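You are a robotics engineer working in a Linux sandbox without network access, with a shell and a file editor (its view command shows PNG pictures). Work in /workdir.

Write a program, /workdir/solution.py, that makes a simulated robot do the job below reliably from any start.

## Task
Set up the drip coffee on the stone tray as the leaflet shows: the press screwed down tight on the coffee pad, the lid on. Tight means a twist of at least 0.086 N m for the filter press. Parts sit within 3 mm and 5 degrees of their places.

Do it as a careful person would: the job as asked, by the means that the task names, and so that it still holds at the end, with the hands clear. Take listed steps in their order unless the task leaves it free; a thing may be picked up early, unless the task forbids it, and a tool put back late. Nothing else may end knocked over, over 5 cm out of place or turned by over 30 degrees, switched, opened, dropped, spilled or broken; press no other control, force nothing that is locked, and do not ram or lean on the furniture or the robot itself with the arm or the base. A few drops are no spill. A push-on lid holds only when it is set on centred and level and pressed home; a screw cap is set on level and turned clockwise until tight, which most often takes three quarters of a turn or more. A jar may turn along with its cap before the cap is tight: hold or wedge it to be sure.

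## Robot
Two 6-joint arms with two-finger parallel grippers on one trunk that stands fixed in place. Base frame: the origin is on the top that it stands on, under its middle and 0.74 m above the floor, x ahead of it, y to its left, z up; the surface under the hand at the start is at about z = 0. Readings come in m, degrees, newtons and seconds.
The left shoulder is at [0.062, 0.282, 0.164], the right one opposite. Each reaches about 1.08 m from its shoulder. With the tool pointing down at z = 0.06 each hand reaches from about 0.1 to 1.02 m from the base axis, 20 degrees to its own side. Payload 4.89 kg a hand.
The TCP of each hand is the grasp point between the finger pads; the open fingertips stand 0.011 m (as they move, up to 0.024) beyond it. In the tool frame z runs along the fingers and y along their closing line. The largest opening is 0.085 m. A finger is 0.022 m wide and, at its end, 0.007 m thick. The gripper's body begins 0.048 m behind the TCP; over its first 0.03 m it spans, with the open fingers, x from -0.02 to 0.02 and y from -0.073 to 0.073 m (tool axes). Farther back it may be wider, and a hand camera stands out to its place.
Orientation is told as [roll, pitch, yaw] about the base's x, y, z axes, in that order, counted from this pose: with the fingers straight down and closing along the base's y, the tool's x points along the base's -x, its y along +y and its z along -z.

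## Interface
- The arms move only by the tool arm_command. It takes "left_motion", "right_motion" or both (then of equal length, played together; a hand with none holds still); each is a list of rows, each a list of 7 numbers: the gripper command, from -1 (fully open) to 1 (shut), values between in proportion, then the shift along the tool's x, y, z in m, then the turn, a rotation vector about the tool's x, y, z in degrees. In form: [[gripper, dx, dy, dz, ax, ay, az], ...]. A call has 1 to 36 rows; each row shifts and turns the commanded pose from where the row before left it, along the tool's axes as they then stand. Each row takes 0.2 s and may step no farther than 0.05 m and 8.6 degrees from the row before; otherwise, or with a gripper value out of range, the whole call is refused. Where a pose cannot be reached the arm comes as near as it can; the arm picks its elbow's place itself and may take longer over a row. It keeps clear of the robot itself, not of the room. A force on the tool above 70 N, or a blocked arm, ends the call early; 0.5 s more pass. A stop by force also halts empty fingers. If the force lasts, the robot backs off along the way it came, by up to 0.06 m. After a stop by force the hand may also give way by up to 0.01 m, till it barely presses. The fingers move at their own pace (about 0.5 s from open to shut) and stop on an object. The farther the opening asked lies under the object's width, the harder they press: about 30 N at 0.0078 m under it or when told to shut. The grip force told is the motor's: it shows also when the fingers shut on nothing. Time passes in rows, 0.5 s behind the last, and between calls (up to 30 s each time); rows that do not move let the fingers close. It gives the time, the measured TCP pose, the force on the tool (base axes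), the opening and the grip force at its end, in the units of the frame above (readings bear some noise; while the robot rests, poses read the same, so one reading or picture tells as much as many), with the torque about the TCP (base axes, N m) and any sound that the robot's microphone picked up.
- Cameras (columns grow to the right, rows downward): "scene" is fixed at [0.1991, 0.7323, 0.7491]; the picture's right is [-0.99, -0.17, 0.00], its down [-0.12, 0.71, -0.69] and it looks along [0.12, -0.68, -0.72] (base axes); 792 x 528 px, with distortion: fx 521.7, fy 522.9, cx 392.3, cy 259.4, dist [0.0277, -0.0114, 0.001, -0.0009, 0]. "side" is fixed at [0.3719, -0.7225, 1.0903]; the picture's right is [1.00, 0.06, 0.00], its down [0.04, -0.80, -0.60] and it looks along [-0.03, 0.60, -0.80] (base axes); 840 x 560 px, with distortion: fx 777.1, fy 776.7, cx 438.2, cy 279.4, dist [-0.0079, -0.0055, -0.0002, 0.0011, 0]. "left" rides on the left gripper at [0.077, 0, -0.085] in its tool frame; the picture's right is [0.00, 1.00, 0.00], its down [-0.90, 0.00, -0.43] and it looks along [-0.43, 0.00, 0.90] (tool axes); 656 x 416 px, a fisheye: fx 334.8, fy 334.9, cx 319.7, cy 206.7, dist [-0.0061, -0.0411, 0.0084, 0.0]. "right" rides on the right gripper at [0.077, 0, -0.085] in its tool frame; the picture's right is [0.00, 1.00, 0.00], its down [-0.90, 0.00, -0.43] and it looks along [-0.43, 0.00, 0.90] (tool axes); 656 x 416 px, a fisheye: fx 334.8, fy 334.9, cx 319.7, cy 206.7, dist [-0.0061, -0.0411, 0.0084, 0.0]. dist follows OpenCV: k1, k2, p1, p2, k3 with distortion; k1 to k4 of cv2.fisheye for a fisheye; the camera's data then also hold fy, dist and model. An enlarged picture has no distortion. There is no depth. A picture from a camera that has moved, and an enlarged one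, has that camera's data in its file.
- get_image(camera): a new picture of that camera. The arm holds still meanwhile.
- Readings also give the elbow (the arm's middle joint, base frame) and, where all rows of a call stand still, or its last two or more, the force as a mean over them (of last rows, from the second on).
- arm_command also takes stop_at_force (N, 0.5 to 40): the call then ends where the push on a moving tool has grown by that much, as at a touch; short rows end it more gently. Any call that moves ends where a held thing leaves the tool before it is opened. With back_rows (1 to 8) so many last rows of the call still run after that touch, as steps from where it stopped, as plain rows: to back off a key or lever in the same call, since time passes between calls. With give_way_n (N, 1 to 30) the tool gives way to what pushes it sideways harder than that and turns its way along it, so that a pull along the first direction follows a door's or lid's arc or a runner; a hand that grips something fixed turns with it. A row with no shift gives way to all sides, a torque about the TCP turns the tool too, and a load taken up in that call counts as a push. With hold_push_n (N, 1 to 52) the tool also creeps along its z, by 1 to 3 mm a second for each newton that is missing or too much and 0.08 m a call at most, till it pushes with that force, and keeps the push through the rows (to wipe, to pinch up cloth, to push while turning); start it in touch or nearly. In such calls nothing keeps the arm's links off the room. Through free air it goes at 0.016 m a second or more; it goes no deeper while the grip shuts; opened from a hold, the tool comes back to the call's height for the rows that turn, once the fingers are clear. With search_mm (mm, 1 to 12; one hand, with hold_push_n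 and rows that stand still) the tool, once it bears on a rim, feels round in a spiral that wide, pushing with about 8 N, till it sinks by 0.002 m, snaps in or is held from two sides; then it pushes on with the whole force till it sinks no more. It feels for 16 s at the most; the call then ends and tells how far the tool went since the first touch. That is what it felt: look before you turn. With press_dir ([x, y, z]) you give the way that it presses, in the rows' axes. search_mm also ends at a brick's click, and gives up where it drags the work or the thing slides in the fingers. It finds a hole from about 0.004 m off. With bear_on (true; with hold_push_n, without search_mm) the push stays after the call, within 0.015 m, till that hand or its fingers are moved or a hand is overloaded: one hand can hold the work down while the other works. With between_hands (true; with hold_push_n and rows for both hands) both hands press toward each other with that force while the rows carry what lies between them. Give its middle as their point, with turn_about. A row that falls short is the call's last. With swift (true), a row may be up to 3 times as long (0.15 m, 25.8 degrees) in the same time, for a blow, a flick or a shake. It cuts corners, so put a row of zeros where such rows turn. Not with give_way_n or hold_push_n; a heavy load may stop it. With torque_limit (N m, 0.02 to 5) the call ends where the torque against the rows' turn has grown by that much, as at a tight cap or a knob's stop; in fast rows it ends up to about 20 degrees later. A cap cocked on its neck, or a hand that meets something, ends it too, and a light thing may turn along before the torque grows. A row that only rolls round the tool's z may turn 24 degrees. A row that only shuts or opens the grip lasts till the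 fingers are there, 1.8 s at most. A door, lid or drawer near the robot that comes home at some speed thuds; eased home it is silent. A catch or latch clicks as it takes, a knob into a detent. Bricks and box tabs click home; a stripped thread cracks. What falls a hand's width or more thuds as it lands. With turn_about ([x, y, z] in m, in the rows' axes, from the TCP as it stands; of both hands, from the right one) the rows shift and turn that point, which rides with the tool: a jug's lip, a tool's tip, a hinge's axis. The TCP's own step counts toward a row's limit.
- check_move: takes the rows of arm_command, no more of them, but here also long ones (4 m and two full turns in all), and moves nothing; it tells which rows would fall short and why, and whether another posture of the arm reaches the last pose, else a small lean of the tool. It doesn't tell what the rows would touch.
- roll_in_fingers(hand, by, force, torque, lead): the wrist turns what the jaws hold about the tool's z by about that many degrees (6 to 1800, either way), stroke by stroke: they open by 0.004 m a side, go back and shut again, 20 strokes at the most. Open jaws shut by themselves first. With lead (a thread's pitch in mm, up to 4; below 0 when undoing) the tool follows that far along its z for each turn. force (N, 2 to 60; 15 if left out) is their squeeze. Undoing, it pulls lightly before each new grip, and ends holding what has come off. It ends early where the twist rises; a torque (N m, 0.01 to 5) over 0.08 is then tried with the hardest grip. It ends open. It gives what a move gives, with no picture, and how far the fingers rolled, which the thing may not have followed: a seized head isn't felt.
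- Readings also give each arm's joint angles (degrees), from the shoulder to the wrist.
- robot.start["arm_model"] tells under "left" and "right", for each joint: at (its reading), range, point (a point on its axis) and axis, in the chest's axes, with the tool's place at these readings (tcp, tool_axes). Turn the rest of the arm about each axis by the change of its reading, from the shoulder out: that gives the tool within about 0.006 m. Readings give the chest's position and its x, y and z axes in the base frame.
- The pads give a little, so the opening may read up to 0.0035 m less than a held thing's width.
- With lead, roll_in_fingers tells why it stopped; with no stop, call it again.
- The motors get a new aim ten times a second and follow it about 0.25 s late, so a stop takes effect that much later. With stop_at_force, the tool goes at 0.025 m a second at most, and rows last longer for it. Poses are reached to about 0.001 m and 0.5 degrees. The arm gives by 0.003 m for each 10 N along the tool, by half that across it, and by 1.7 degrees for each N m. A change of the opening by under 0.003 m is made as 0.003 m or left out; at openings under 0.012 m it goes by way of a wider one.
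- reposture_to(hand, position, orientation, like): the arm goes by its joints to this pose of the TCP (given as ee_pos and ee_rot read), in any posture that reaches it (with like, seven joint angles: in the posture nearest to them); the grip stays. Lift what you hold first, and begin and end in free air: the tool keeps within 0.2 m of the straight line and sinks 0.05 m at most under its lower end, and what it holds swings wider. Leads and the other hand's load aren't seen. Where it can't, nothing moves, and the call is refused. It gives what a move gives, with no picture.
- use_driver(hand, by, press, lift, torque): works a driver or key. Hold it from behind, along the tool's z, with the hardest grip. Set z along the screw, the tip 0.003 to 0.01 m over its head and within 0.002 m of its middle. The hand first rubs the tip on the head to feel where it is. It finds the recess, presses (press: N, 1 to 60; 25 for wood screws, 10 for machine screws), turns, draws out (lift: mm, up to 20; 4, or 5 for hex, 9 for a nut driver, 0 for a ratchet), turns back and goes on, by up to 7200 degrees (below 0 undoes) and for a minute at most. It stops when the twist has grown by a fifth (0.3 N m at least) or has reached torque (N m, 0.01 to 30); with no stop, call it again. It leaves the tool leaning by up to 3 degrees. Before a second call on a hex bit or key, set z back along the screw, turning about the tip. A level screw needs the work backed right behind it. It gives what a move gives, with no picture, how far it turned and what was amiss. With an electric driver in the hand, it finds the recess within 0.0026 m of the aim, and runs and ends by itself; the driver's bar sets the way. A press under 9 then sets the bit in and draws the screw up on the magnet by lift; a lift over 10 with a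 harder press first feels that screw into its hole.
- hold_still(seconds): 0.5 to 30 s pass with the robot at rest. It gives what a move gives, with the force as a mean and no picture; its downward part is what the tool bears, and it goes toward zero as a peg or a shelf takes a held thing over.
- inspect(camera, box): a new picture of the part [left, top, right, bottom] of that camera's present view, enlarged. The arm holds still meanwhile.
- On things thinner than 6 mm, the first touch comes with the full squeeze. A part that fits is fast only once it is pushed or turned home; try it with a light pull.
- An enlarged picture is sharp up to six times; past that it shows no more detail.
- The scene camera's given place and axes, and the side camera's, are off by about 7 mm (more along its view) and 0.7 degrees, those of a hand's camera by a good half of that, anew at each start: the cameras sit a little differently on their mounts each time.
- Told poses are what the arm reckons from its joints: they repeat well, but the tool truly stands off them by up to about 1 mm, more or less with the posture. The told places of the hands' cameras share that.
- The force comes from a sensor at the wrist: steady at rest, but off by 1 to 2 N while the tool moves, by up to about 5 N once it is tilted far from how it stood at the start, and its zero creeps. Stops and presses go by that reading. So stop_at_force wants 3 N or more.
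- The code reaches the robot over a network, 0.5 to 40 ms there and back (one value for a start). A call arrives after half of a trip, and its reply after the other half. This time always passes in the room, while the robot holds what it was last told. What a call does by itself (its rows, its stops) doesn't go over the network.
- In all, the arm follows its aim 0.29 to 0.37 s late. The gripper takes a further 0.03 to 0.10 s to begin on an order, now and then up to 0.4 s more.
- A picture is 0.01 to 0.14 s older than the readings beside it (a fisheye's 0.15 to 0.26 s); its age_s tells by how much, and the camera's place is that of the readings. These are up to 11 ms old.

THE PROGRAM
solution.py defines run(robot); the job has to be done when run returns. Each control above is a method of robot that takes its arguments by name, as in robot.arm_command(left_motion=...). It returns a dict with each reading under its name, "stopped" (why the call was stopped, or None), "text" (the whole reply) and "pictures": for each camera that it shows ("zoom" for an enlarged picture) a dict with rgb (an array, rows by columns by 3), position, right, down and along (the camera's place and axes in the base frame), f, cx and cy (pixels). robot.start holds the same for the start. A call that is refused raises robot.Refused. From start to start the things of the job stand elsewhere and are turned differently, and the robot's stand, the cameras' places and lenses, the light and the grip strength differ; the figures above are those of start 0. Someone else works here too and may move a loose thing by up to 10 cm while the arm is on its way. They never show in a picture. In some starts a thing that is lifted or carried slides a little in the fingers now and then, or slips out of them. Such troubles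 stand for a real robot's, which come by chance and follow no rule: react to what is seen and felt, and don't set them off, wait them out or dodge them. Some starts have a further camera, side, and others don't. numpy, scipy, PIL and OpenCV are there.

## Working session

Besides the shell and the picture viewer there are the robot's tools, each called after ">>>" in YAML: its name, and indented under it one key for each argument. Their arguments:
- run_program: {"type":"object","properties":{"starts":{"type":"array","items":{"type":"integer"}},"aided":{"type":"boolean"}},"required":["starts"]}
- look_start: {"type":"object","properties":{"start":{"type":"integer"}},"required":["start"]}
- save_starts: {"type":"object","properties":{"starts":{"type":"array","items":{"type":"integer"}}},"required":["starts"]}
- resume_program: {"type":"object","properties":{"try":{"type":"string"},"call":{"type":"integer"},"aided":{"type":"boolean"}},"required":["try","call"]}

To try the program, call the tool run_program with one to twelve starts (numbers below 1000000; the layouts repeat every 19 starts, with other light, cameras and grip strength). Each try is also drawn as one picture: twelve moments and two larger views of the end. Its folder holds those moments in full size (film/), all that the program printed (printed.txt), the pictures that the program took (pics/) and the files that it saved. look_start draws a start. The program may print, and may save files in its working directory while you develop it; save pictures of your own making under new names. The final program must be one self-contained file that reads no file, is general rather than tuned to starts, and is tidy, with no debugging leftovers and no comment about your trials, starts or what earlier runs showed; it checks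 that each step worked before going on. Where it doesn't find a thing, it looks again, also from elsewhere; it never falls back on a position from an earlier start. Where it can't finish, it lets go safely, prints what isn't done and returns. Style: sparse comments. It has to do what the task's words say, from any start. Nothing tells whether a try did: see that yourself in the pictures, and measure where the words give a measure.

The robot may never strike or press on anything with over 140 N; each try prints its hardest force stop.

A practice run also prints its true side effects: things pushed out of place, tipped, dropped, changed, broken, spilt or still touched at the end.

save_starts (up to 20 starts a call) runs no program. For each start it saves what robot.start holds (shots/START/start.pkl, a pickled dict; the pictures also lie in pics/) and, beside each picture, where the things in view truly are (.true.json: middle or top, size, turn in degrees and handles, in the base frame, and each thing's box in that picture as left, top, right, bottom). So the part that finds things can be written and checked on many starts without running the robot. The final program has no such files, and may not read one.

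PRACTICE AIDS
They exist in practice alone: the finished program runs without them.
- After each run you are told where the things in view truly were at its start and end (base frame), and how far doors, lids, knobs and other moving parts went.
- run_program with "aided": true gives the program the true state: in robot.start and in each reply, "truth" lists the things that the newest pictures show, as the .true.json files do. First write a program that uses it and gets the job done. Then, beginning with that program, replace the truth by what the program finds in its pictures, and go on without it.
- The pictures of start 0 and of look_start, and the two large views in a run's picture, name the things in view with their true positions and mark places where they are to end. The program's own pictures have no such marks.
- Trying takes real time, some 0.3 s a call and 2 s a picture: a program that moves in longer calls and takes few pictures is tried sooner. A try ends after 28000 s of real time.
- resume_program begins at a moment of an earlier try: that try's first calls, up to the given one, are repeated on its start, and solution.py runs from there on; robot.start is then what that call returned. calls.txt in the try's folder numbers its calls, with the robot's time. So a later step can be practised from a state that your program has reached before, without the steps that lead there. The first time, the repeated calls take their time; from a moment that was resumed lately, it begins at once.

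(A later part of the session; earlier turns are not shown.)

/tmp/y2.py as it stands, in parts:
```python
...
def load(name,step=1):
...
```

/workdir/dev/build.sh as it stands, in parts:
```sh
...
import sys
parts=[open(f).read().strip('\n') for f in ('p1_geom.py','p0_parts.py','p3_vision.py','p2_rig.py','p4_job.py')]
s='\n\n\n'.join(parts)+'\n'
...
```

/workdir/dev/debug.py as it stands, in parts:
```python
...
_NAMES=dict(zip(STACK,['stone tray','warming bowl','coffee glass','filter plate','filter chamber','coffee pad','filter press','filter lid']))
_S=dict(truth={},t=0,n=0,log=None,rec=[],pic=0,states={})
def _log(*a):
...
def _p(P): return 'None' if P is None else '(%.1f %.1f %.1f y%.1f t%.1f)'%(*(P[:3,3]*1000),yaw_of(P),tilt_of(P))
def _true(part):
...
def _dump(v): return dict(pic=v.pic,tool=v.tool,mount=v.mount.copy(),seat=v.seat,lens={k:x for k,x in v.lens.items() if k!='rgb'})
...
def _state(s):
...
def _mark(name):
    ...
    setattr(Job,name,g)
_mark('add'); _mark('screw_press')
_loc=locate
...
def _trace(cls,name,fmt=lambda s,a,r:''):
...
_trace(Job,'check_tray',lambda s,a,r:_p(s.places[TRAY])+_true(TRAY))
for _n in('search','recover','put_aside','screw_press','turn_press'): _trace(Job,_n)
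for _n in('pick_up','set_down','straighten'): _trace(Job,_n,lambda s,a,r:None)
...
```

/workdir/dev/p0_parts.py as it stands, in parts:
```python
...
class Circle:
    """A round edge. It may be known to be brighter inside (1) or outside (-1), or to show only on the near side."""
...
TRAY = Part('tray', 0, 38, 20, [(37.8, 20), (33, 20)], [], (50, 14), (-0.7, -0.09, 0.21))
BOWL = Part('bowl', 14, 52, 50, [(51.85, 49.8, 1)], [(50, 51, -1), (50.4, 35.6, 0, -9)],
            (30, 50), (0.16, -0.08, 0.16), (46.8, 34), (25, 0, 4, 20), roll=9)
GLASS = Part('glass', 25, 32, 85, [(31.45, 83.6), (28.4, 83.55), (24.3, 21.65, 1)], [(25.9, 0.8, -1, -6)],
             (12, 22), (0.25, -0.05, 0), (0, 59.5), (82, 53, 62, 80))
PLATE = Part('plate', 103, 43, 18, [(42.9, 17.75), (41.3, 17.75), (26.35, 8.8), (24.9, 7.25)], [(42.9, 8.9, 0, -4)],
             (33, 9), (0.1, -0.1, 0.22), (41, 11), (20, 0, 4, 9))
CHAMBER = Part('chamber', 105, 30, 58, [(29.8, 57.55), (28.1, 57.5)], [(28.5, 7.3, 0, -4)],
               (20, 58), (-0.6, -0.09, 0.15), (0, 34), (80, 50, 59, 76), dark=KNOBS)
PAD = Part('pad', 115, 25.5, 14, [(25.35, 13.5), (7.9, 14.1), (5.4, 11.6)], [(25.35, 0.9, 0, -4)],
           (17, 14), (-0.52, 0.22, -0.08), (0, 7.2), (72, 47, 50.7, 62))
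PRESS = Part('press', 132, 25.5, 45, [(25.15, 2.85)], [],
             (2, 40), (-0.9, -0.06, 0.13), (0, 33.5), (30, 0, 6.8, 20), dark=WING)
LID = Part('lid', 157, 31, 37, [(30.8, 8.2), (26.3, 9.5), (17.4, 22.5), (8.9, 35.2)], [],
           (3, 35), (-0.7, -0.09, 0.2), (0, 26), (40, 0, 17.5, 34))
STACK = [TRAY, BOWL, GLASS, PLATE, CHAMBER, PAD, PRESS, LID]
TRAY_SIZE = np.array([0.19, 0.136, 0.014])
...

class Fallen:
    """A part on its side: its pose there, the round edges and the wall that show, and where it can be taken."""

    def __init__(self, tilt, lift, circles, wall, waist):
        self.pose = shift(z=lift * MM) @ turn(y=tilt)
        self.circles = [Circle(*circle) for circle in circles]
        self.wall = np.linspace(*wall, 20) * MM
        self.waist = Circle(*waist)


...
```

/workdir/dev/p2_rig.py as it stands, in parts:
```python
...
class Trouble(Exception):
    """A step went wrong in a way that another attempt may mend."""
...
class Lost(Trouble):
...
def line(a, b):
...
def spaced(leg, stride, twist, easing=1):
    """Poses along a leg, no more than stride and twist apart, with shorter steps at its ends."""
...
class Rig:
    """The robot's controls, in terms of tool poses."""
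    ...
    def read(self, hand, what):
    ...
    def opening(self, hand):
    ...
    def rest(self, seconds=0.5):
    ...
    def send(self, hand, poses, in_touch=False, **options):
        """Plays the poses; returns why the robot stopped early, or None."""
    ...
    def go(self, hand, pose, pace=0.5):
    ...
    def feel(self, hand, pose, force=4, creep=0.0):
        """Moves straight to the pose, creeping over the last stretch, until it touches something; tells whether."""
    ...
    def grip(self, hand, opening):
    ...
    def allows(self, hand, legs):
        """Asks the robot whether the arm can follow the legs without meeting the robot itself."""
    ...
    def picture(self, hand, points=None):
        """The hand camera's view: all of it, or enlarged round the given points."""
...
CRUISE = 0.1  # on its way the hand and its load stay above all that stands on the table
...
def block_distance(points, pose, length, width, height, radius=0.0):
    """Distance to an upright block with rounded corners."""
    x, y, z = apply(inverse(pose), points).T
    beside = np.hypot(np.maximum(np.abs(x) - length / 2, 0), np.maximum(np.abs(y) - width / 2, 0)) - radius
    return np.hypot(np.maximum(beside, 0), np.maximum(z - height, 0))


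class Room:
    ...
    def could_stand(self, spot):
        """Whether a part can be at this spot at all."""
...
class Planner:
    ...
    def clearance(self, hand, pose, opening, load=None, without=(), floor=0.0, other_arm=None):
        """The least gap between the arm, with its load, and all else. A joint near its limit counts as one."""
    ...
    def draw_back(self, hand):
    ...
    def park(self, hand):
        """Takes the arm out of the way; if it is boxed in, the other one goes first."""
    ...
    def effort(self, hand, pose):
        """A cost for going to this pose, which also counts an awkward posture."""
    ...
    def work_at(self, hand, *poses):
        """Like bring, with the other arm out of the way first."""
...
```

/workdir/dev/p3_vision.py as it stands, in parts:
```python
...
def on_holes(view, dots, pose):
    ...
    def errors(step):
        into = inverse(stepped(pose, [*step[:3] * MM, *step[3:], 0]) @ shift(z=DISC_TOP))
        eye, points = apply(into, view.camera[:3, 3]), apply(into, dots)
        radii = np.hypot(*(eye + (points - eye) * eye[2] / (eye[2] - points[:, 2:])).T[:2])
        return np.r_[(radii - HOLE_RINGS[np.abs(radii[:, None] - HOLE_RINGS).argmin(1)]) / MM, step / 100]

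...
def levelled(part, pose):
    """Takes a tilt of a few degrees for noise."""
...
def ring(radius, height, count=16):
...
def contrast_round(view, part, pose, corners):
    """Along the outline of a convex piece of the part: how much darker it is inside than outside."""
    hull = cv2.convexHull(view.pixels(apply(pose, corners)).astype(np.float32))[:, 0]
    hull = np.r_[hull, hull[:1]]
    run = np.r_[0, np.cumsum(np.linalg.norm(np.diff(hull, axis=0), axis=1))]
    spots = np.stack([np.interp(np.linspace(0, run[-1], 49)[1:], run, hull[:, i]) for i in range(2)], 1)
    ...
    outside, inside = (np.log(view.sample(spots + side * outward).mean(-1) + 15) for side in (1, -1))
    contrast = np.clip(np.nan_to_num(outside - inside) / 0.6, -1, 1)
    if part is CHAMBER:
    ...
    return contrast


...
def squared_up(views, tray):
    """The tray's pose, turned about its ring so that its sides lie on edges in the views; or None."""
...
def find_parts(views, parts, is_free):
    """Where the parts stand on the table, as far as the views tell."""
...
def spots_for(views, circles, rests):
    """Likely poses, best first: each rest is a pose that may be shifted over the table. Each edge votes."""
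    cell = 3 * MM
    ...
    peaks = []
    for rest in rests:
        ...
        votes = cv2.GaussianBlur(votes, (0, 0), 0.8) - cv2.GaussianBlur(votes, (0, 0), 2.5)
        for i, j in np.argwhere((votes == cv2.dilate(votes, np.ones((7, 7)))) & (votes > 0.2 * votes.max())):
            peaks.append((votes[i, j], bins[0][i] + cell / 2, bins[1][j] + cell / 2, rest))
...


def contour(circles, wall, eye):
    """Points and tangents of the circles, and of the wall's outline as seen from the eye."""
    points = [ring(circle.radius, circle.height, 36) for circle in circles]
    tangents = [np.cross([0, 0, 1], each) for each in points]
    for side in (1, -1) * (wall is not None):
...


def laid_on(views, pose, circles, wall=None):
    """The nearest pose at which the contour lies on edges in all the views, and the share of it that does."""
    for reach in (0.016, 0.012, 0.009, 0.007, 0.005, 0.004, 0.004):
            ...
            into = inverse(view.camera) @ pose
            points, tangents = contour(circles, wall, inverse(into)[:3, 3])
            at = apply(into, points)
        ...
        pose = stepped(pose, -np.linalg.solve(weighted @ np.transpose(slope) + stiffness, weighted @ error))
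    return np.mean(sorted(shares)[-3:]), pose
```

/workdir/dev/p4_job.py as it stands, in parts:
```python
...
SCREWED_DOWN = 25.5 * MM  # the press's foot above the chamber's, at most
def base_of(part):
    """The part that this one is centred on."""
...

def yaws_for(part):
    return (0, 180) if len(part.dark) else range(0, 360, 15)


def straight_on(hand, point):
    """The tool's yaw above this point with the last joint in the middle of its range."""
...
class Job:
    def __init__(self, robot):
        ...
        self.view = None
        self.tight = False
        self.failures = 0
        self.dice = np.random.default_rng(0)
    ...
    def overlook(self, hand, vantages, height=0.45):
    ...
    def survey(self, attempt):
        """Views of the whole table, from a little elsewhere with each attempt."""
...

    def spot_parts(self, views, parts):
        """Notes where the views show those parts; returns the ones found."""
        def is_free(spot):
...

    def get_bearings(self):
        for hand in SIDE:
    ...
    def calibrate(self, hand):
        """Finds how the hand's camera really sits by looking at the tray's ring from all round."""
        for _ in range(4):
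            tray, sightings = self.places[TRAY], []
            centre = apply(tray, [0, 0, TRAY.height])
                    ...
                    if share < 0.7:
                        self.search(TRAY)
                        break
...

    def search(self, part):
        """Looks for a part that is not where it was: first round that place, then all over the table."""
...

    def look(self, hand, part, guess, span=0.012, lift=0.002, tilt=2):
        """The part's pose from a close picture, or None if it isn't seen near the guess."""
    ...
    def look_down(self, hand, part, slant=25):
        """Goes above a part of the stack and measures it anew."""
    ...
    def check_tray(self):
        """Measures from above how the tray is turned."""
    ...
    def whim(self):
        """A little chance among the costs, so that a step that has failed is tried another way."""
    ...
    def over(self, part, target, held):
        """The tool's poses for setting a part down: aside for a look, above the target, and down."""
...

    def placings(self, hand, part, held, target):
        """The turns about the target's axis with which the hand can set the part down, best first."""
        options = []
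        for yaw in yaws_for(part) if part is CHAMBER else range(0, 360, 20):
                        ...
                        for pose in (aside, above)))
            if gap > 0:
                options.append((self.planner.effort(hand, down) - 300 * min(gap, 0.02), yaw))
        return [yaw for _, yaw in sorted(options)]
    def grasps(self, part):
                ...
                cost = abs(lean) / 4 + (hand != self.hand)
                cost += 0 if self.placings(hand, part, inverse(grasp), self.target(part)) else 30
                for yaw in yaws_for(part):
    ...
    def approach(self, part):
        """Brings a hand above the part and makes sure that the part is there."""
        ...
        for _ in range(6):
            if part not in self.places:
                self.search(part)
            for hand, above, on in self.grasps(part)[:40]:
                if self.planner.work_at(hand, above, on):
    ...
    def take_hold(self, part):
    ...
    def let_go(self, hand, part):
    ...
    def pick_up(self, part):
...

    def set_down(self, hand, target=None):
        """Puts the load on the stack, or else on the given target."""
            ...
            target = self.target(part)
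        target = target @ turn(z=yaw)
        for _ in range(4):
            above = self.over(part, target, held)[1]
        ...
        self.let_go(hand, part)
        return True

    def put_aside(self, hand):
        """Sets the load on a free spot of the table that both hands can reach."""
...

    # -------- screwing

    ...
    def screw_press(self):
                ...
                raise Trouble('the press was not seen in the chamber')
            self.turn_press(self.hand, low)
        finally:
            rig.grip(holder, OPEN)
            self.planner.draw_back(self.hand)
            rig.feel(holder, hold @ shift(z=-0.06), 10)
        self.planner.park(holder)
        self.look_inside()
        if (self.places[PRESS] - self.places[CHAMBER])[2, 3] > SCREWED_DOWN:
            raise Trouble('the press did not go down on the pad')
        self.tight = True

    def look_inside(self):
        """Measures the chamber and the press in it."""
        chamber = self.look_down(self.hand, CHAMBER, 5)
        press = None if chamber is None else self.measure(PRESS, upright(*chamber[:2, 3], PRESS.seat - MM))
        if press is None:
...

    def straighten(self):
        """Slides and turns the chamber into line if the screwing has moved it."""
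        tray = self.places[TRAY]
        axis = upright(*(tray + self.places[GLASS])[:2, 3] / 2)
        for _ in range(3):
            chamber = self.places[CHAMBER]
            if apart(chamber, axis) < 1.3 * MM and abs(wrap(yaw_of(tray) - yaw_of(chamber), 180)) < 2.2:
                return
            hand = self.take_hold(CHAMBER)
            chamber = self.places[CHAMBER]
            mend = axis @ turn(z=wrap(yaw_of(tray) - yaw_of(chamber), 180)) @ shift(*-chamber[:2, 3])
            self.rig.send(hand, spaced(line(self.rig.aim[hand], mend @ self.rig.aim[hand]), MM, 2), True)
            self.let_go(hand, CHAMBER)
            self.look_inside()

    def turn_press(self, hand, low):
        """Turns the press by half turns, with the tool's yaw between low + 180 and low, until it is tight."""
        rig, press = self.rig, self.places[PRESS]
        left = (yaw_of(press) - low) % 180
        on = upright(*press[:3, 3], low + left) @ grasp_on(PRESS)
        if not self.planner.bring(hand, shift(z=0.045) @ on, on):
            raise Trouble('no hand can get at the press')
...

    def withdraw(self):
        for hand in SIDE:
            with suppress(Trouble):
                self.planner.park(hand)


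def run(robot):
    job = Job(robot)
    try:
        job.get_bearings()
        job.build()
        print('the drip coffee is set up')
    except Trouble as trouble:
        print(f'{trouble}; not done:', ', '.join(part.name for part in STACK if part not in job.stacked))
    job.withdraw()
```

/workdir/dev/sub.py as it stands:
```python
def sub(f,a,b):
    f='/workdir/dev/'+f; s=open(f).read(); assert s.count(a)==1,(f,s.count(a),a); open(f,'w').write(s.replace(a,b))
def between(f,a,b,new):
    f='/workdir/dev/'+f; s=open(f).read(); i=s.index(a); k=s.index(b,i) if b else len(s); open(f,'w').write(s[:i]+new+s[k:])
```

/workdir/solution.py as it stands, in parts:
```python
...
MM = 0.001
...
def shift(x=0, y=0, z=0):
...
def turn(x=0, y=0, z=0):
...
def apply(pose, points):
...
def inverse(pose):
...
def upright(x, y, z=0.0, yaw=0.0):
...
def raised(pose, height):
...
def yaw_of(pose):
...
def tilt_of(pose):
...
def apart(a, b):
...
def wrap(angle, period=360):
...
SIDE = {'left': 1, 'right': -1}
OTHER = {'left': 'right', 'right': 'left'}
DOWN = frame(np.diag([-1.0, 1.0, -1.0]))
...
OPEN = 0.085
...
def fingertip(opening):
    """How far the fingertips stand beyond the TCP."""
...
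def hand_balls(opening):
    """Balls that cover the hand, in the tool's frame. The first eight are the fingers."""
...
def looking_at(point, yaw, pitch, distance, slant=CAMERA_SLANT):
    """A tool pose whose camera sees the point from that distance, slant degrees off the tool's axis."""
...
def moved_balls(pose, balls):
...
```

View /workdir/v/a.png

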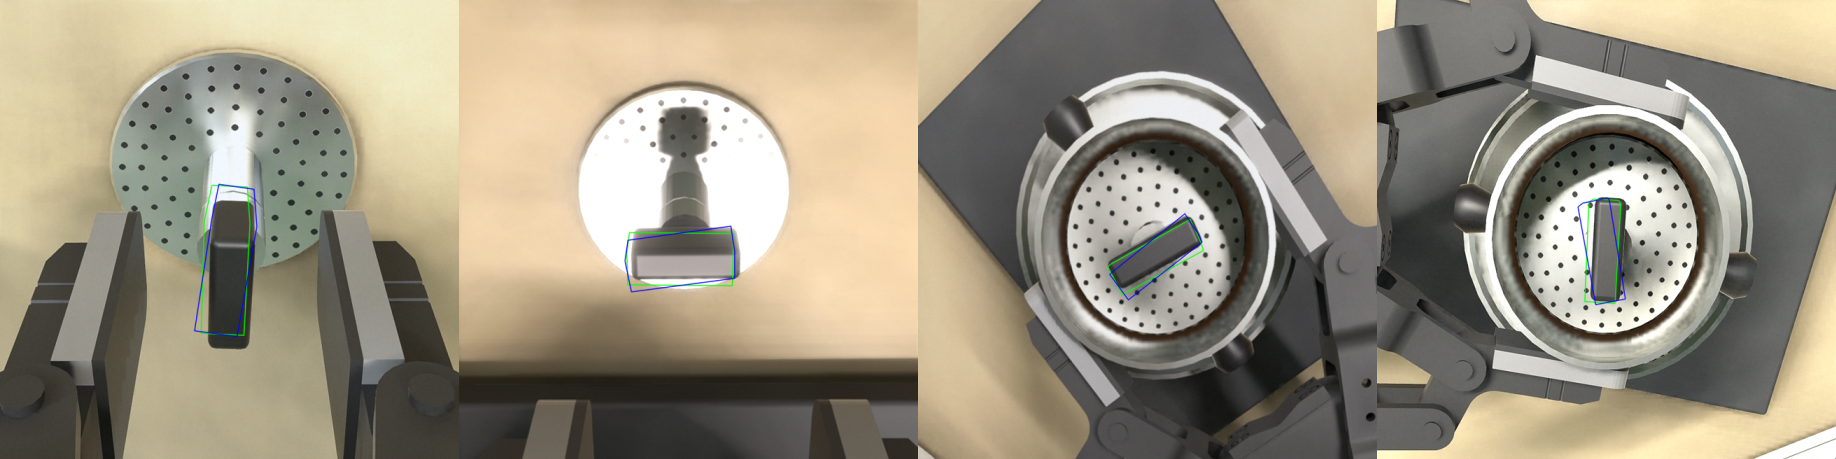

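```bash
cd /workdir; python3 - <<'E'
exec(open('/workdir/dev/sub.py').read())
between('p0_parts.py','KNOBS =','HOLE_RINGS','''KNOBS = [[(end * x, radius * np.cos(angle), 39.8 + radius * np.sin(angle))
          for x, radius in ((29.7, 4.15), (37, 5.8), (40.1, 4.8)) for angle in np.arange(0, 6.2, np.pi / 6)]
         for end in (1, -1)]
WING = [list(product((10.8, -10.8), (3.2, -3.2), (33, 44.2)))]
''')
between('p0_parts.py','class Fallen:',None,'''class Shape:
    """How a part may rest, the round edges and the wall that show then, and where it is taken if it has fallen."""

    def __init__(self, circles, tilt=0, lift=0, wall=None, waist=(0, 0)):
        self.rests = [upright(0, 0, lift * MM, yaw) @ turn(y=tilt) for yaw in range(0, 360 if tilt else 1, 10)]
        self.circles, self.waist = circles, Circle(*waist)
        self.wall = wall and np.linspace(*wall, 20) * MM


FALLEN = {
    GLASS: Shape([Circle(31.3, 83.6), Circle(24.3, 21.8), Circle(23.5, 9), Circle(26.1, 0.8)],
                 86, 26, [(26.2, 3), (31.3, 81)], (29.5, 52)),
    CHAMBER: Shape([*CHAMBER.rims, Circle(28.7, 7.6), Circle(23.8, 0.3)], 89, 28.5, [(28.8, 10), (29.7, 55)], (30, 59)),
    PRESS: Shape([Circle(25.3, 2.6), Circle(25.3, 0.1)], 113, 23.5, [(5, 12), (5, 32)], (25.3, 1.5)),
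    LID: Shape([Circle(30.8, 6.4), Circle(30.8, 8.2), Circle(26.1, 0.8), Circle(25, 0.3)],
               128, 29, [(26.3, 9.5), (17.4, 22.5)], (31, 7))}


def shapes_of(part):
    return [Shape(part.rims), FALLEN[part]] if part in FALLEN else [Shape(part.rims)]
''')
sub('p3_vision.py',"np.nan_to_num(outside - inside) / 0.6","np.nan_to_num(outside - inside) / 0.3")
sub('p3_vision.py',"def contour(circles, wall, eye):","def contour(shape, eye):")
sub('p3_vision.py','''    points = [ring(circle.radius, circle.height, 36) for circle in circles]
''','''    points, wall = [ring(circle.radius, circle.height, 36) for circle in shape.circles], shape.wall
''')
sub('p3_vision.py','def laid_on(views, pose, circles, wall=None):','def laid_on(views, shape, pose):')
sub('p3_vision.py','contour(circles, wall, inverse(into)[:3, 3])','contour(shape, inverse(into)[:3, 3])')
sub('p3_vision.py','"""The nearest pose at which the contour lies on edges in all the views, and the share of it that does."""','"""The share of the contour that lies on edges in the views, at the best pose near the given one; and that pose."""')
sub('p3_vision.py','''    return np.mean(sorted(shares)[-3:]), pose
''','''    heading = np.degrees(np.arctan2(pose[1, 2], pose[0, 2]))
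    return np.mean(sorted(shares)[-3:]), upright(*pose[:3, 3], heading) @ turn(y=tilt_of(pose))


def likely_poses(views, shape, levels, is_free, trials):
    """Shares and poses, best first, of the shape resting on one of the levels."""
    rests = [shift(z=level) @ rest for level in levels for rest in shape.rests]
    spots = islice(filter(is_free, spots_for(views, shape.circles, rests)), trials)
    return sorted((laid_on(views, shape, spot) for spot in spots), key=lambda fit: -fit[0])
''')
sub('p3_vision.py',"(votes > 0.2 * votes.max())","(votes > 0.15 * votes.max())")
sub('p2_rig.py',"np.maximum(z - height, 0))","np.maximum(np.abs(z - height / 2) - height / 2, 0))")
sub('p2_rig.py','Distance to an upright block with rounded corners.','Distance to a block with rounded corners.')

between('p4_job.py','    def spot_parts(','    def get_bearings','''    def is_free(self, spot, without):
        """Whether a part could be at this spot, given where the others are."""
        return self.room.could_stand(spot) and all(
            apart(spot, at) > other.radius + 0.015 for other, at in self.places.items() if other not in without)

    def spot_parts(self, views, parts):
        """Notes where the views show those parts standing; returns the ones found."""
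        found = find_parts(views, parts, lambda spot: self.is_free(spot, parts)) if views else {}
        for part, pose in found.items():
            turned = squared_up(views, pose) if part is TRAY else None
            self.places[part] = pose if turned is None else turned
        return found

''')
sub('p4_job.py','''        for _ in range(4):
            tray, sightings''','''        for attempt in range(1, 5):
            tray, sightings''')
sub('p4_job.py','self.search(TRAY)','self.spot_parts(self.survey(attempt), STACK)')
between('p4_job.py','    def search(','    def look(','''    def sweeps(self, part):
        """Views round the part's last place, then of the whole table, with the parts to look for in them."""
        if part in self.places:
            x, y = self.places[part][:2, 3]
            ahead = straight_on(self.hand, self.places[part][:3, 3])
            near = [(x + 0.05, y, ahead), (x - 0.04, y + 0.06, ahead + 70), (x - 0.04, y - 0.06, ahead - 70)]
            yield self.overlook(self.hand, near, 0.4), [part]
        for attempt in range(3):
            yield self.survey(attempt), STACK[len(self.stacked):]

    def leads(self, part):
        """Places where the part may be, standing or fallen, on the table or on the tray."""
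        if part in self.places:
            yield self.places[part]
        for views, parts in self.sweeps(part):
            if part in self.spot_parts(views, parts):
                yield self.places[part]
            for shape in shapes_of(part)[::-1] if views else ():
                fits = likely_poses(views, shape, (0, TRAY_SIZE[2]), lambda spot: self.is_free(spot, [part]), 300)
                poses = [pose for _, pose in fits]
                yield from islice((pose for i, pose in enumerate(poses)
                                   if all(apart(pose, other) > 0.05 for other in poses[:i])), 2)

    def examine(self, part, lead):
        """Looks at a place from three sides; returns the part's pose there, or None."""
        middle = apply(lead, [0, 0, part.height / 2])
        box = middle + list(product((-0.065, 0.065), (-0.065, 0.065), (-0.03, 0.03)))
        views = []
        for hand, turned in product((self.hand, OTHER[self.hand]), (-120, 0, 120, 60, -60, 165)):
            pose = looking_at(middle, straight_on(hand, middle) + turned, -8, 0.29)
            if len(views) < 3 and self.planner.work_at(hand, pose):
                self.hand = hand
                views.append(self.rig.picture(hand, box))
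        levels = {0, TRAY_SIZE[2] / 2, TRAY_SIZE[2], round(lead[2, 3], 2)}
        fits = [fit for shape in shapes_of(part) * (len(views) > 1) for fit in
                likely_poses(views, shape, levels, lambda spot: self.is_free(spot, [part, *self.stacked]), 30)]
        share, pose = max(fits, key=lambda fit: fit[0], default=(0, None))
        return levelled(part, pose) if share > (0.3 if has_fallen(pose) else 0.45) else None

    def search(self, part):
        for lead in self.leads(part):
            pose = self.examine(part, lead)
            if pose is not None:
                self.places[part] = pose
                return
        raise Lost(f'the {part.name} was not found')

''')
sub('p4_job.py',"return levelled(part, pose) if share > (0.3 if has_fallen(pose) else 0.45) else None","return levelled(part, pose) if share > 0.45 or share > 0.3 and has_fallen(pose) else None")
sub('p4_job.py','''def yaws_for(part):''','''def has_fallen(pose):
    return tilt_of(pose) > 55


def yaws_for(part):''')
sub('p4_job.py','''                    if gap > 0:
                        options.append((cost + self.planner.effort(hand, above)''','''                    if gap > -0.005:
                        options.append((cost + self.planner.effort(hand, above)''')
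sub('p4_job.py','''            if part not in self.places:
                self.search(part)
            for hand, above, on in''','''            if has_fallen(self.places[part]):
                self.stand_up(part)
                self.search(part)
                continue
            for hand, above, on in''')
between('p4_job.py','    def set_down(','        target = target @ turn(z=yaw)\n','''    def set_down(self, hand):
        """Puts the load on the stack."""
        rig, planner = self.rig, self.planner
        part, held = planner.load[hand]
        base = base_of(part)
        for yaw in self.placings(hand, part, held):
            if planner.work_at(hand, *self.over(part, self.target(part) @ turn(z=yaw), held)):
                break
        else:
            raise Trouble(f'the {hand} hand cannot bring the {part.name} to its place')
        pose = self.look(hand, base, self.places[base])
        if pose is not None:
            self.places[base] = levelled(base, pose)
        if base in (BOWL, GLASS, PLATE) and (pose is None or self.fault(base) > 0.9):
            self.stacked.remove(base)
        if pose is None or base not in self.stacked:
            raise Trouble(f'the {base.name} is not where it was')
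''')
sub('p4_job.py',"        target = target @ turn(z=yaw)\n","        target = self.target(part) @ turn(z=yaw)\n")
sub('p4_job.py','''    def placings(self, hand, part, held, target):
        """The turns about the target's axis with which the hand can set the part down, best first."""
        options = []''','''    def placings(self, hand, part, held):
        """The turns about the stack's axis with which the hand can set the part down, best first."""
        options, target = [], self.target(part)''')
sub('p4_job.py',"self.placings(hand, part, inverse(grasp), self.target(part))","self.placings(hand, part, inverse(grasp))")
between('p4_job.py','''        return True

    def put_aside''','    # -------- screwing','''
    # -------- mishaps

    def landings(self, hand, part, held):
        """The tool's poses that set a load on a free spot of the table, with its tilt; the most upright first."""
        spots = sorted(product(np.arange(0.2, 0.5, 0.04), np.arange(-0.36, 0.37, 0.04)), key=lambda spot: abs(
            spot[1]) / 10 - min(0.12, self.room.gap(np.array([[*spot, 0.01, 0]]), [part])))
        for tilt in range(0, 50, 8):
            down = shift(z=part.radius * np.sin(np.radians(tilt))) @ turn(y=tilt) @ inverse(held)
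            balls = moved_balls(down, hand_balls(0.07))
            short = max(0, 0.003 - (balls[:, 2] - balls[:, 3]).min())
            for spot, yaw in product(spots[:10] * bool(short < 0.008), range(0, 360, 30)):
                pose = upright(*spot, short, yaw) @ down
                if min(self.planner.clearance(hand, pose @ shift(z=-back), 0.07, without=[part])
                       for back in (0, 0.06)) > 0.012:
                    yield tilt, pose

    def put_aside(self, hand):
        """Sets the load on a free spot; failing that, on whatever is under it."""
        rig, (part, held) = self.rig, self.planner.load[hand]
        for _, down in islice(self.landings(hand, part, held), 30):
            if self.planner.work_at(hand, shift(z=CRUISE + 0.03) @ down, down):
                break
        else:
            down = shift(z=-(rig.aim[hand] @ held)[2, 3]) @ rig.aim[hand]
        rig.feel(hand, shift(z=-MM) @ down, 4, 0.008)
        self.note_release(hand)
        rig.grip(hand, min(OPEN, rig.opening(hand) + 0.016))
        rig.go(hand, rig.aim[hand] @ shift(z=-0.06), 0.25)

    def note_release(self, hand):
        part, held = self.planner.load[hand]
        self.places[part], self.planner.load[hand] = upright(*(self.rig.pose(hand) @ held)[:2, 3]), None

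    def hoists(self, part):
        """The ways to take a fallen part, best first: the hand leans over its top, to turn it upright."""
        options, place, waist = [], self.places[part], FALLEN[part].waist
        for hand, lean, camera in product(SIDE, (45, 35, 25, 12, 0), (0, 180)):
            tips = place @ shift(z=waist.height) @ turn(y=lean - tilt_of(place)) @ turn(z=camera) @ DOWN
            on = tips @ shift(z=0.009 - fingertip(2 * waist.radius))
            gap = min(self.planner.clearance(hand, on @ shift(z=-back), 2 * waist.radius + 0.014, without=[part])
                      for back in (0, 0.04, 0.08))
            if gap > -0.012:
                for tilt, _ in islice(self.landings(hand, part, inverse(on) @ place), 1):
                    cost = (tilt + abs(lean - 40)) / 10 + self.planner.effort(hand, on) + self.whim()
                    options.append((cost - 400 * min(gap, 0.015), hand, on))
        return [option[1:] for option in sorted(options, key=lambda option: option[0])]

    def stand_up(self, part):
        rig, width = self.rig, 2 * FALLEN[part].waist.radius
        for hand, on in self.hoists(part):
            if self.planner.work_at(hand, on @ shift(z=-0.08), on):
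                break
        else:
            raise Trouble(f'no hand can get at the fallen {part.name}')
        self.hand = hand
        rig.grip(hand, width + 0.014)
        if rig.feel(hand, on) and np.linalg.norm((rig.pose(hand) - on)[:3, 3]) > 0.005:
            raise Trouble(f'the fingers met something on their way to the fallen {part.name}')
        if abs(rig.grip(hand, width - 0.012) - width) > 0.006:
            raise Trouble(f'the fingers did not close on the fallen {part.name}')
        self.planner.load[hand] = part, inverse(rig.pose(hand)) @ self.places.pop(part)
        rig.go(hand, shift(z=CRUISE + 0.02) @ rig.aim[hand], 0.3)
        self.put_aside(hand)

    def recover(self):
        """Lifts the hands and empties them without dropping anything."""
        for hand in SIDE:
            if self.planner.load[hand] is None and self.rig.aim[hand][2, 3] < 0.25:
                self.rig.grip(hand, min(OPEN, self.rig.opening(hand) + 0.012))
            self.rig.feel(hand, raised(self.rig.aim[hand], 0.25), 15)
            if self.planner.load[hand]:
                self.put_aside(hand)

    # -------- the steps

    def fault(self, part):
        """How far the part is from its place, as a share of what the task allows."""
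        pose, target = self.places[part], self.target(part)
        faults = [apart(pose, target) / 0.003, abs(pose[2, 3] - target[2, 3]) / 0.003, tilt_of(pose) / 5]
        if part is CHAMBER:
            faults.append(abs(wrap(yaw_of(pose) - yaw_of(target), 180)) / 5)
        return max(faults)

    def is_home(self, part):
        """Looks whether the part sits in its place. The pad and the press settle only with the screwing."""
        if part not in self.places or apart(self.places[part], self.target(part)) > 0.03:
            return False
        self.places[part] = self.target(part)
        inside = part in (PAD, PRESS)
        allowed = 2 if inside else 0.65 if self.failures < 3 and part is not LID else 0.9
        return self.look_down(self.hand, part, 5 if inside else 25) is not None and self.fault(part) < allowed

    def add(self, part):
        if part is CHAMBER:
            self.check_tray()
        if not (self.failures and self.is_home(part)):
            if self.failures or part not in self.places:
                self.search(part)
            self.set_down(self.pick_up(part))
            if not self.is_home(part):
                raise Trouble(f'the {part.name} did not come to rest in its place')
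        self.stacked.append(part)

    def next_step(self):
        part = STACK[len(self.stacked)]
        if part is LID and not self.tight:
            return 'screwing down the press', self.screw_press
        if part is LID and not self.in_line:
            return 'lining up the chamber', self.straighten
        return f'placing the {part.name}', lambda: self.add(part)

    def build(self):
        """Takes the steps in the leaflet's order, repeating those that fail."""
        tries, troubled = Counter(), False
        while LID not in self.stacked:
            name, step = self.next_step()
            self.failures = tries[name]
            tries[name] += 1
            if self.failures > 7:
                raise Trouble(f'{name} failed too often')
            try:
                if troubled:
                    self.recover()
                step()
                troubled = False
            except Lost:
                raise
            except Trouble as trouble:
                print(trouble)
                troubled = True
                for hand in SIDE:
                    if isinstance(trouble, Slipped) and self.planner.load[hand]:
                        self.note_release(hand)

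''')
between('p4_job.py','''            self.turn_press(self.hand, low)
        finally:''','    def look_inside','''            self.turn_press(self.hand, low)
            self.tight = True
        finally:
            rig.grip(holder, OPEN)
            with suppress(Trouble):
                self.planner.draw_back(self.hand)
            rig.feel(holder, hold @ shift(z=-0.06), 10)

''')
sub('p4_job.py','''        chamber = self.look_down(self.hand, CHAMBER, 5)
''','''        self.planner.park(OTHER[self.hand])
        chamber = self.look_down(self.hand, CHAMBER, 5)
''')
between('p4_job.py','    def straighten(','    def turn_press','''    def straighten(self):
        """Slides and turns the chamber into line if the screwing has moved it."""
        tray = self.places[TRAY]
        axis = upright(*(tray + self.places[GLASS])[:2, 3] / 2)
        for slack in np.minimum(2, np.arange(4) / 3 + 1 + self.failures / 2):
            self.look_inside()
            chamber = self.places[CHAMBER]
            if (self.places[PRESS] - chamber)[2, 3] > SCREWED_DOWN:
                self.tight = False
                raise Trouble('the press did not go down on the pad')
            if apart(chamber, axis) < 1.3 * MM * slack and abs(wrap(yaw_of(tray) - yaw_of(chamber), 180)) < 2 * slack:
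                self.in_line = True
                return
            hand = self.take_hold(CHAMBER)
            chamber = self.places[CHAMBER]
            mend = axis @ turn(z=wrap(yaw_of(tray) - yaw_of(chamber), 180)) @ shift(*-chamber[:2, 3])
            self.rig.send(hand, spaced(line(self.rig.aim[hand], mend @ self.rig.aim[hand]), MM, 2), True)
            self.let_go(hand, CHAMBER)
        raise Trouble('the chamber does not stay in line')

''')
sub('p4_job.py',"        self.tight = False\n        self.failures = 0","        self.tight = self.in_line = False\n        self.failures = 0")
between('p4_job.py','    def withdraw(',None,'''    def withdraw(self):
        with suppress(Trouble):
            self.recover()
        for hand in SIDE:
            with suppress(Trouble):
                self.planner.park(hand)


def run(robot):
    job = Job(robot)
    try:
        job.get_bearings()
        job.build()
        print('the drip coffee is set up')
    except Trouble as trouble:
        missing = [part.name for part in STACK if part not in job.stacked] + ['screwing'] * (not job.tight)
        print(f'{trouble}; not done:', ', '.join(missing))
    job.withdraw()
''')
# debug
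sub('debug.py',"_mark('add'); _mark('screw_press')","_mark('add'); _mark('screw_press'); _mark('straighten')")
sub('debug.py',"for _n in('search','recover','put_aside','screw_press','turn_press'): _trace(Job,_n)","""for _n in('search','recover','put_aside','screw_press','turn_press','stand_up'): _trace(Job,_n)
_trace(Job,'hoists',lambda s,a,r:f'{a[0].name} {len(r)} '+(f'{r[0][0]} z={r[0][1][:3,2]} x={r[0][1][:3,0]}' if r else ''))
_lp=likely_poses
def likely_poses(views,shape,*a):
    r=_lp(views,shape,*a); _S['views']=views; _log('   likely',len(views),'fallen' if shape.wall is not None else 'standing',*['%.2f %s'%(s,_p(p)) for s,p in r[:2]]); return r
_ex=Job.examine
def _examine(s,part,lead):
    _S['views']=[]; r=_ex(s,part,lead); _log('examine',part.name,'lead',_p(lead),'->',_p(r),_true(part))
    _S['rec'].append(dict(kind='examine',part=part.name,views=[_dump(v) for v in _S['views']],lead=lead,result=r,truth=dict(_S['truth']),leaflet=s.room.leaflet,places={p.name:m.copy() for p,m in s.places.items()},stacked=[p.name for p in s.stacked])); return r
Job.examine=_examine
_send=Rig.send
def _sendd(s,h,poses,*a,**k):
    r=_send(s,h,poses,*a,**k)
    if r=='it fell short': _log('   SHORT',len(poses),_p(poses[-1]@DOWN),_p(s.pose(h)@DOWN),s.readings['text'][:700].replace('\\n',' | '))
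    return r
Rig.send=_sendd""")
E
cat > dev/tip.py <<'E'

def _tip(job,part,lean,rng,z):
    rig,pl=job.rig,job.planner
    hand=job.pick_up(part)
    for _ in range(3000):
        x,y,yaw=rng.uniform(.12,.48),rng.uniform(-.35,.45),rng.uniform(-180,180)
        if job.room.gap(np.array([[x,y,.01,0]]))<0.06: continue
        tool=shift(x,y,z)@turn(z=yaw)@DOWN@turn(y=lean)
        if pl.clearance(hand,tool,OPEN,pl.load[hand])>0.006 and pl.work_at(hand,tool): break
    else: job.put_aside(hand); raise Trouble('no tip spot')
    job.note_release(hand); rig.grip(hand,OPEN); rig.rest(1); rig.go(hand,shift(z=.1)@rig.aim[hand]); rig.rest(3)
E
cat > dev/tipfix.py <<'E'

def _build(job):
    rng=np.random.default_rng(int(job.places[TRAY][0,3]*1e6)); _S['job']=job
    for part,lean,z in ((GLASS,80,.075),(CHAMBER,92,.085),(PRESS,105,.125),(LID,108,.135)):
        _state(job); _log('==== tip',part.name); job.failures=0
        try: _tip(job,part,lean,rng,z)
        except Trouble as e:
            print(part.name,'tip:',e)
            for h in SIDE:
                if job.planner.load[h] and isinstance(e,Slipped): job.note_release(h)
        _state(job); _log('==== fix',part.name); tilts=[]
        for job.failures in range(1,4):
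            try:
                job.recover(); job.search(part); tilts.append(_S['truth'][_NAMES[part]]['tilt']); job.approach(part); break
            except Trouble as e:
                print(part.name,e)
                if isinstance(e,Lost): break
                for h in SIDE:
                    if job.planner.load[h] and isinstance(e,Slipped): job.note_release(h)
        print(part.name,tilts,'->',_S['truth'][_NAMES[part]]['tilt'])
    _state(job)
Job.build=_build
E
dev/build.sh debug tip tipfix; python3 -m pyflakes solution.py 2>/dev/null | head
```

```text
1746 lines
```

>>> run_program:
  starts: [36,39,45]
  aided: true

```text
start 36: the program ran to its end; ended at 562 s after 374 calls; force stops 0; side effects: none; picture: runs/020_start36/film.png
truly, at the start (base frame, m): stone tray middle [0.328, 0.123, 0.01], turned -89.0 degrees; warming bowl middle [0.332, 0.363, 0.025], turned 87.0 degrees; coffee glass middle [0.153, 0.183, 0.043], turned -157.0 degrees; filter plate middle [0.246, 0.542, 0.009], turned 46.0 degrees; filter chamber middle [0.356, -0.132, 0.029], turned 146.0 degrees; coffee pad middle [0.173, 0.345, 0.007], turned -156.0 degrees; filter lid middle [0.246, -0.11, 0.019], turned -90.0 degrees; filter press middle [0.472, 0.153, 0.023], turned -28.0 degrees; leaflet middle [0.637, 0.185, 0.133], turned -94.0 degrees
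truly, at the end (base frame, m): stone tray middle [0.328, 0.123, 0.01], turned -89.0 degrees; warming bowl middle [0.332, 0.363, 0.025], turned 87.0 degrees; coffee glass middle [0.484, -0.239, 0.043], turned 161.0 degrees; filter plate middle [0.246, 0.542, 0.009], turned 46.0 degrees; filter chamber middle [0.405, 0.245, 0.032], turned -150.0 degrees; coffee pad middle [0.173, 0.345, 0.007], turned -156.0 degrees; filter lid middle [0.233, -0.243, 0.019], turned -86.0 degrees; filter press middle [0.309, -0.171, 0.023], turned 148.0 degrees
glass [86] -> 0
chamber [7] -> 7
press tip: the left arm stopped: it fell short
press [0] -> 0
lid [0] -> 0
the drip coffee is set up

start 39: the program ran to its end; ended at 637 s after 379 calls; force stops 0; side effects: none; picture: runs/020_start39/film.png
truly, at the start (base frame, m): stone tray middle [0.285, 0.03, 0.01], turned -90.0 degrees; warming bowl middle [0.332, 0.284, 0.025], turned 47.0 degrees; coffee glass middle [0.328, -0.161, 0.043], turned -36.0 degrees; filter plate middle [0.056, 0.171, 0.009], turned 104.0 degrees; filter chamber middle [0.232, -0.304, 0.029], turned -9.0 degrees; coffee pad middle [0.172, 0.186, 0.007], turned 52.0 degrees; filter lid middle [0.14, 0.029, 0.019], turned -135.0 degrees; filter press middle [0.405, 0.013, 0.023], turned 90.0 degrees; leaflet middle [0.589, 0.066, 0.133], turned -88.0 degrees
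truly, at the end (base frame, m): stone tray middle [0.285, 0.03, 0.01], turned -90.0 degrees; warming bowl middle [0.332, 0.284, 0.025], turned 47.0 degrees; coffee glass middle [0.359, -0.2, 0.043], turned 34.0 degrees; filter plate middle [0.056, 0.171, 0.009], turned 104.0 degrees; filter chamber middle [0.275, 0.384, 0.029], turned 13.0 degrees; coffee pad middle [0.172, 0.186, 0.007], turned 52.0 degrees; filter lid middle [0.194, -0.217, 0.019], turned 128.0 degrees; filter press middle [0.397, 0.096, 0.023], turned 87.0 degrees
glass [86] -> 0
chamber [0] -> 0
press tip: the press is not between the fingers
press [0] -> 0
lid [129] -> 0
the drip coffee is set up

start 45: the program ran to its end; ended at 639 s after 407 calls; force stops 0; side effects: none; picture: runs/020_start45/film.png
truly, at the start (base frame, m): stone tray middle [0.263, 0.246, 0.01], turned 164.0 degrees; warming bowl middle [0.446, 0.411, 0.025], turned 180.0 degrees; coffee glass middle [0.214, -0.099, 0.043], turned 104.0 degrees; filter plate middle [0.246, 0.554, 0.009], turned -138.0 degrees; filter chamber middle [0.343, -0.145, 0.029], turned -143.0 degrees; coffee pad middle [0.289, 0.43, 0.007], turned 177.0 degrees; filter lid middle [0.526, -0.076, 0.019], turned 50.0 degrees; filter press middle [0.254, 0.081, 0.023], turned 155.0 degrees; leaflet middle [0.627, 0.271, 0.133], turned -91.0 degrees
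truly, at the end (base frame, m): stone tray middle [0.263, 0.246, 0.01], turned 164.0 degrees; warming bowl middle [0.446, 0.411, 0.025], turned 180.0 degrees; coffee glass middle [0.403, 0.0, 0.043], turned 71.0 degrees; filter plate middle [0.246, 0.554, 0.009], turned -138.0 degrees; filter chamber middle [0.093, -0.179, 0.029], turned -165.0 degrees; coffee pad middle [0.289, 0.43, 0.007], turned 177.0 degrees; filter lid middle [0.453, -0.202, 0.019], turned -152.0 degrees; filter press middle [0.061, -0.077, 0.023], turned 30.0 degrees
glass [86] -> 0
chamber [0] -> 0
press [0] -> 0
lid [180] -> 180
the drip coffee is set up
```

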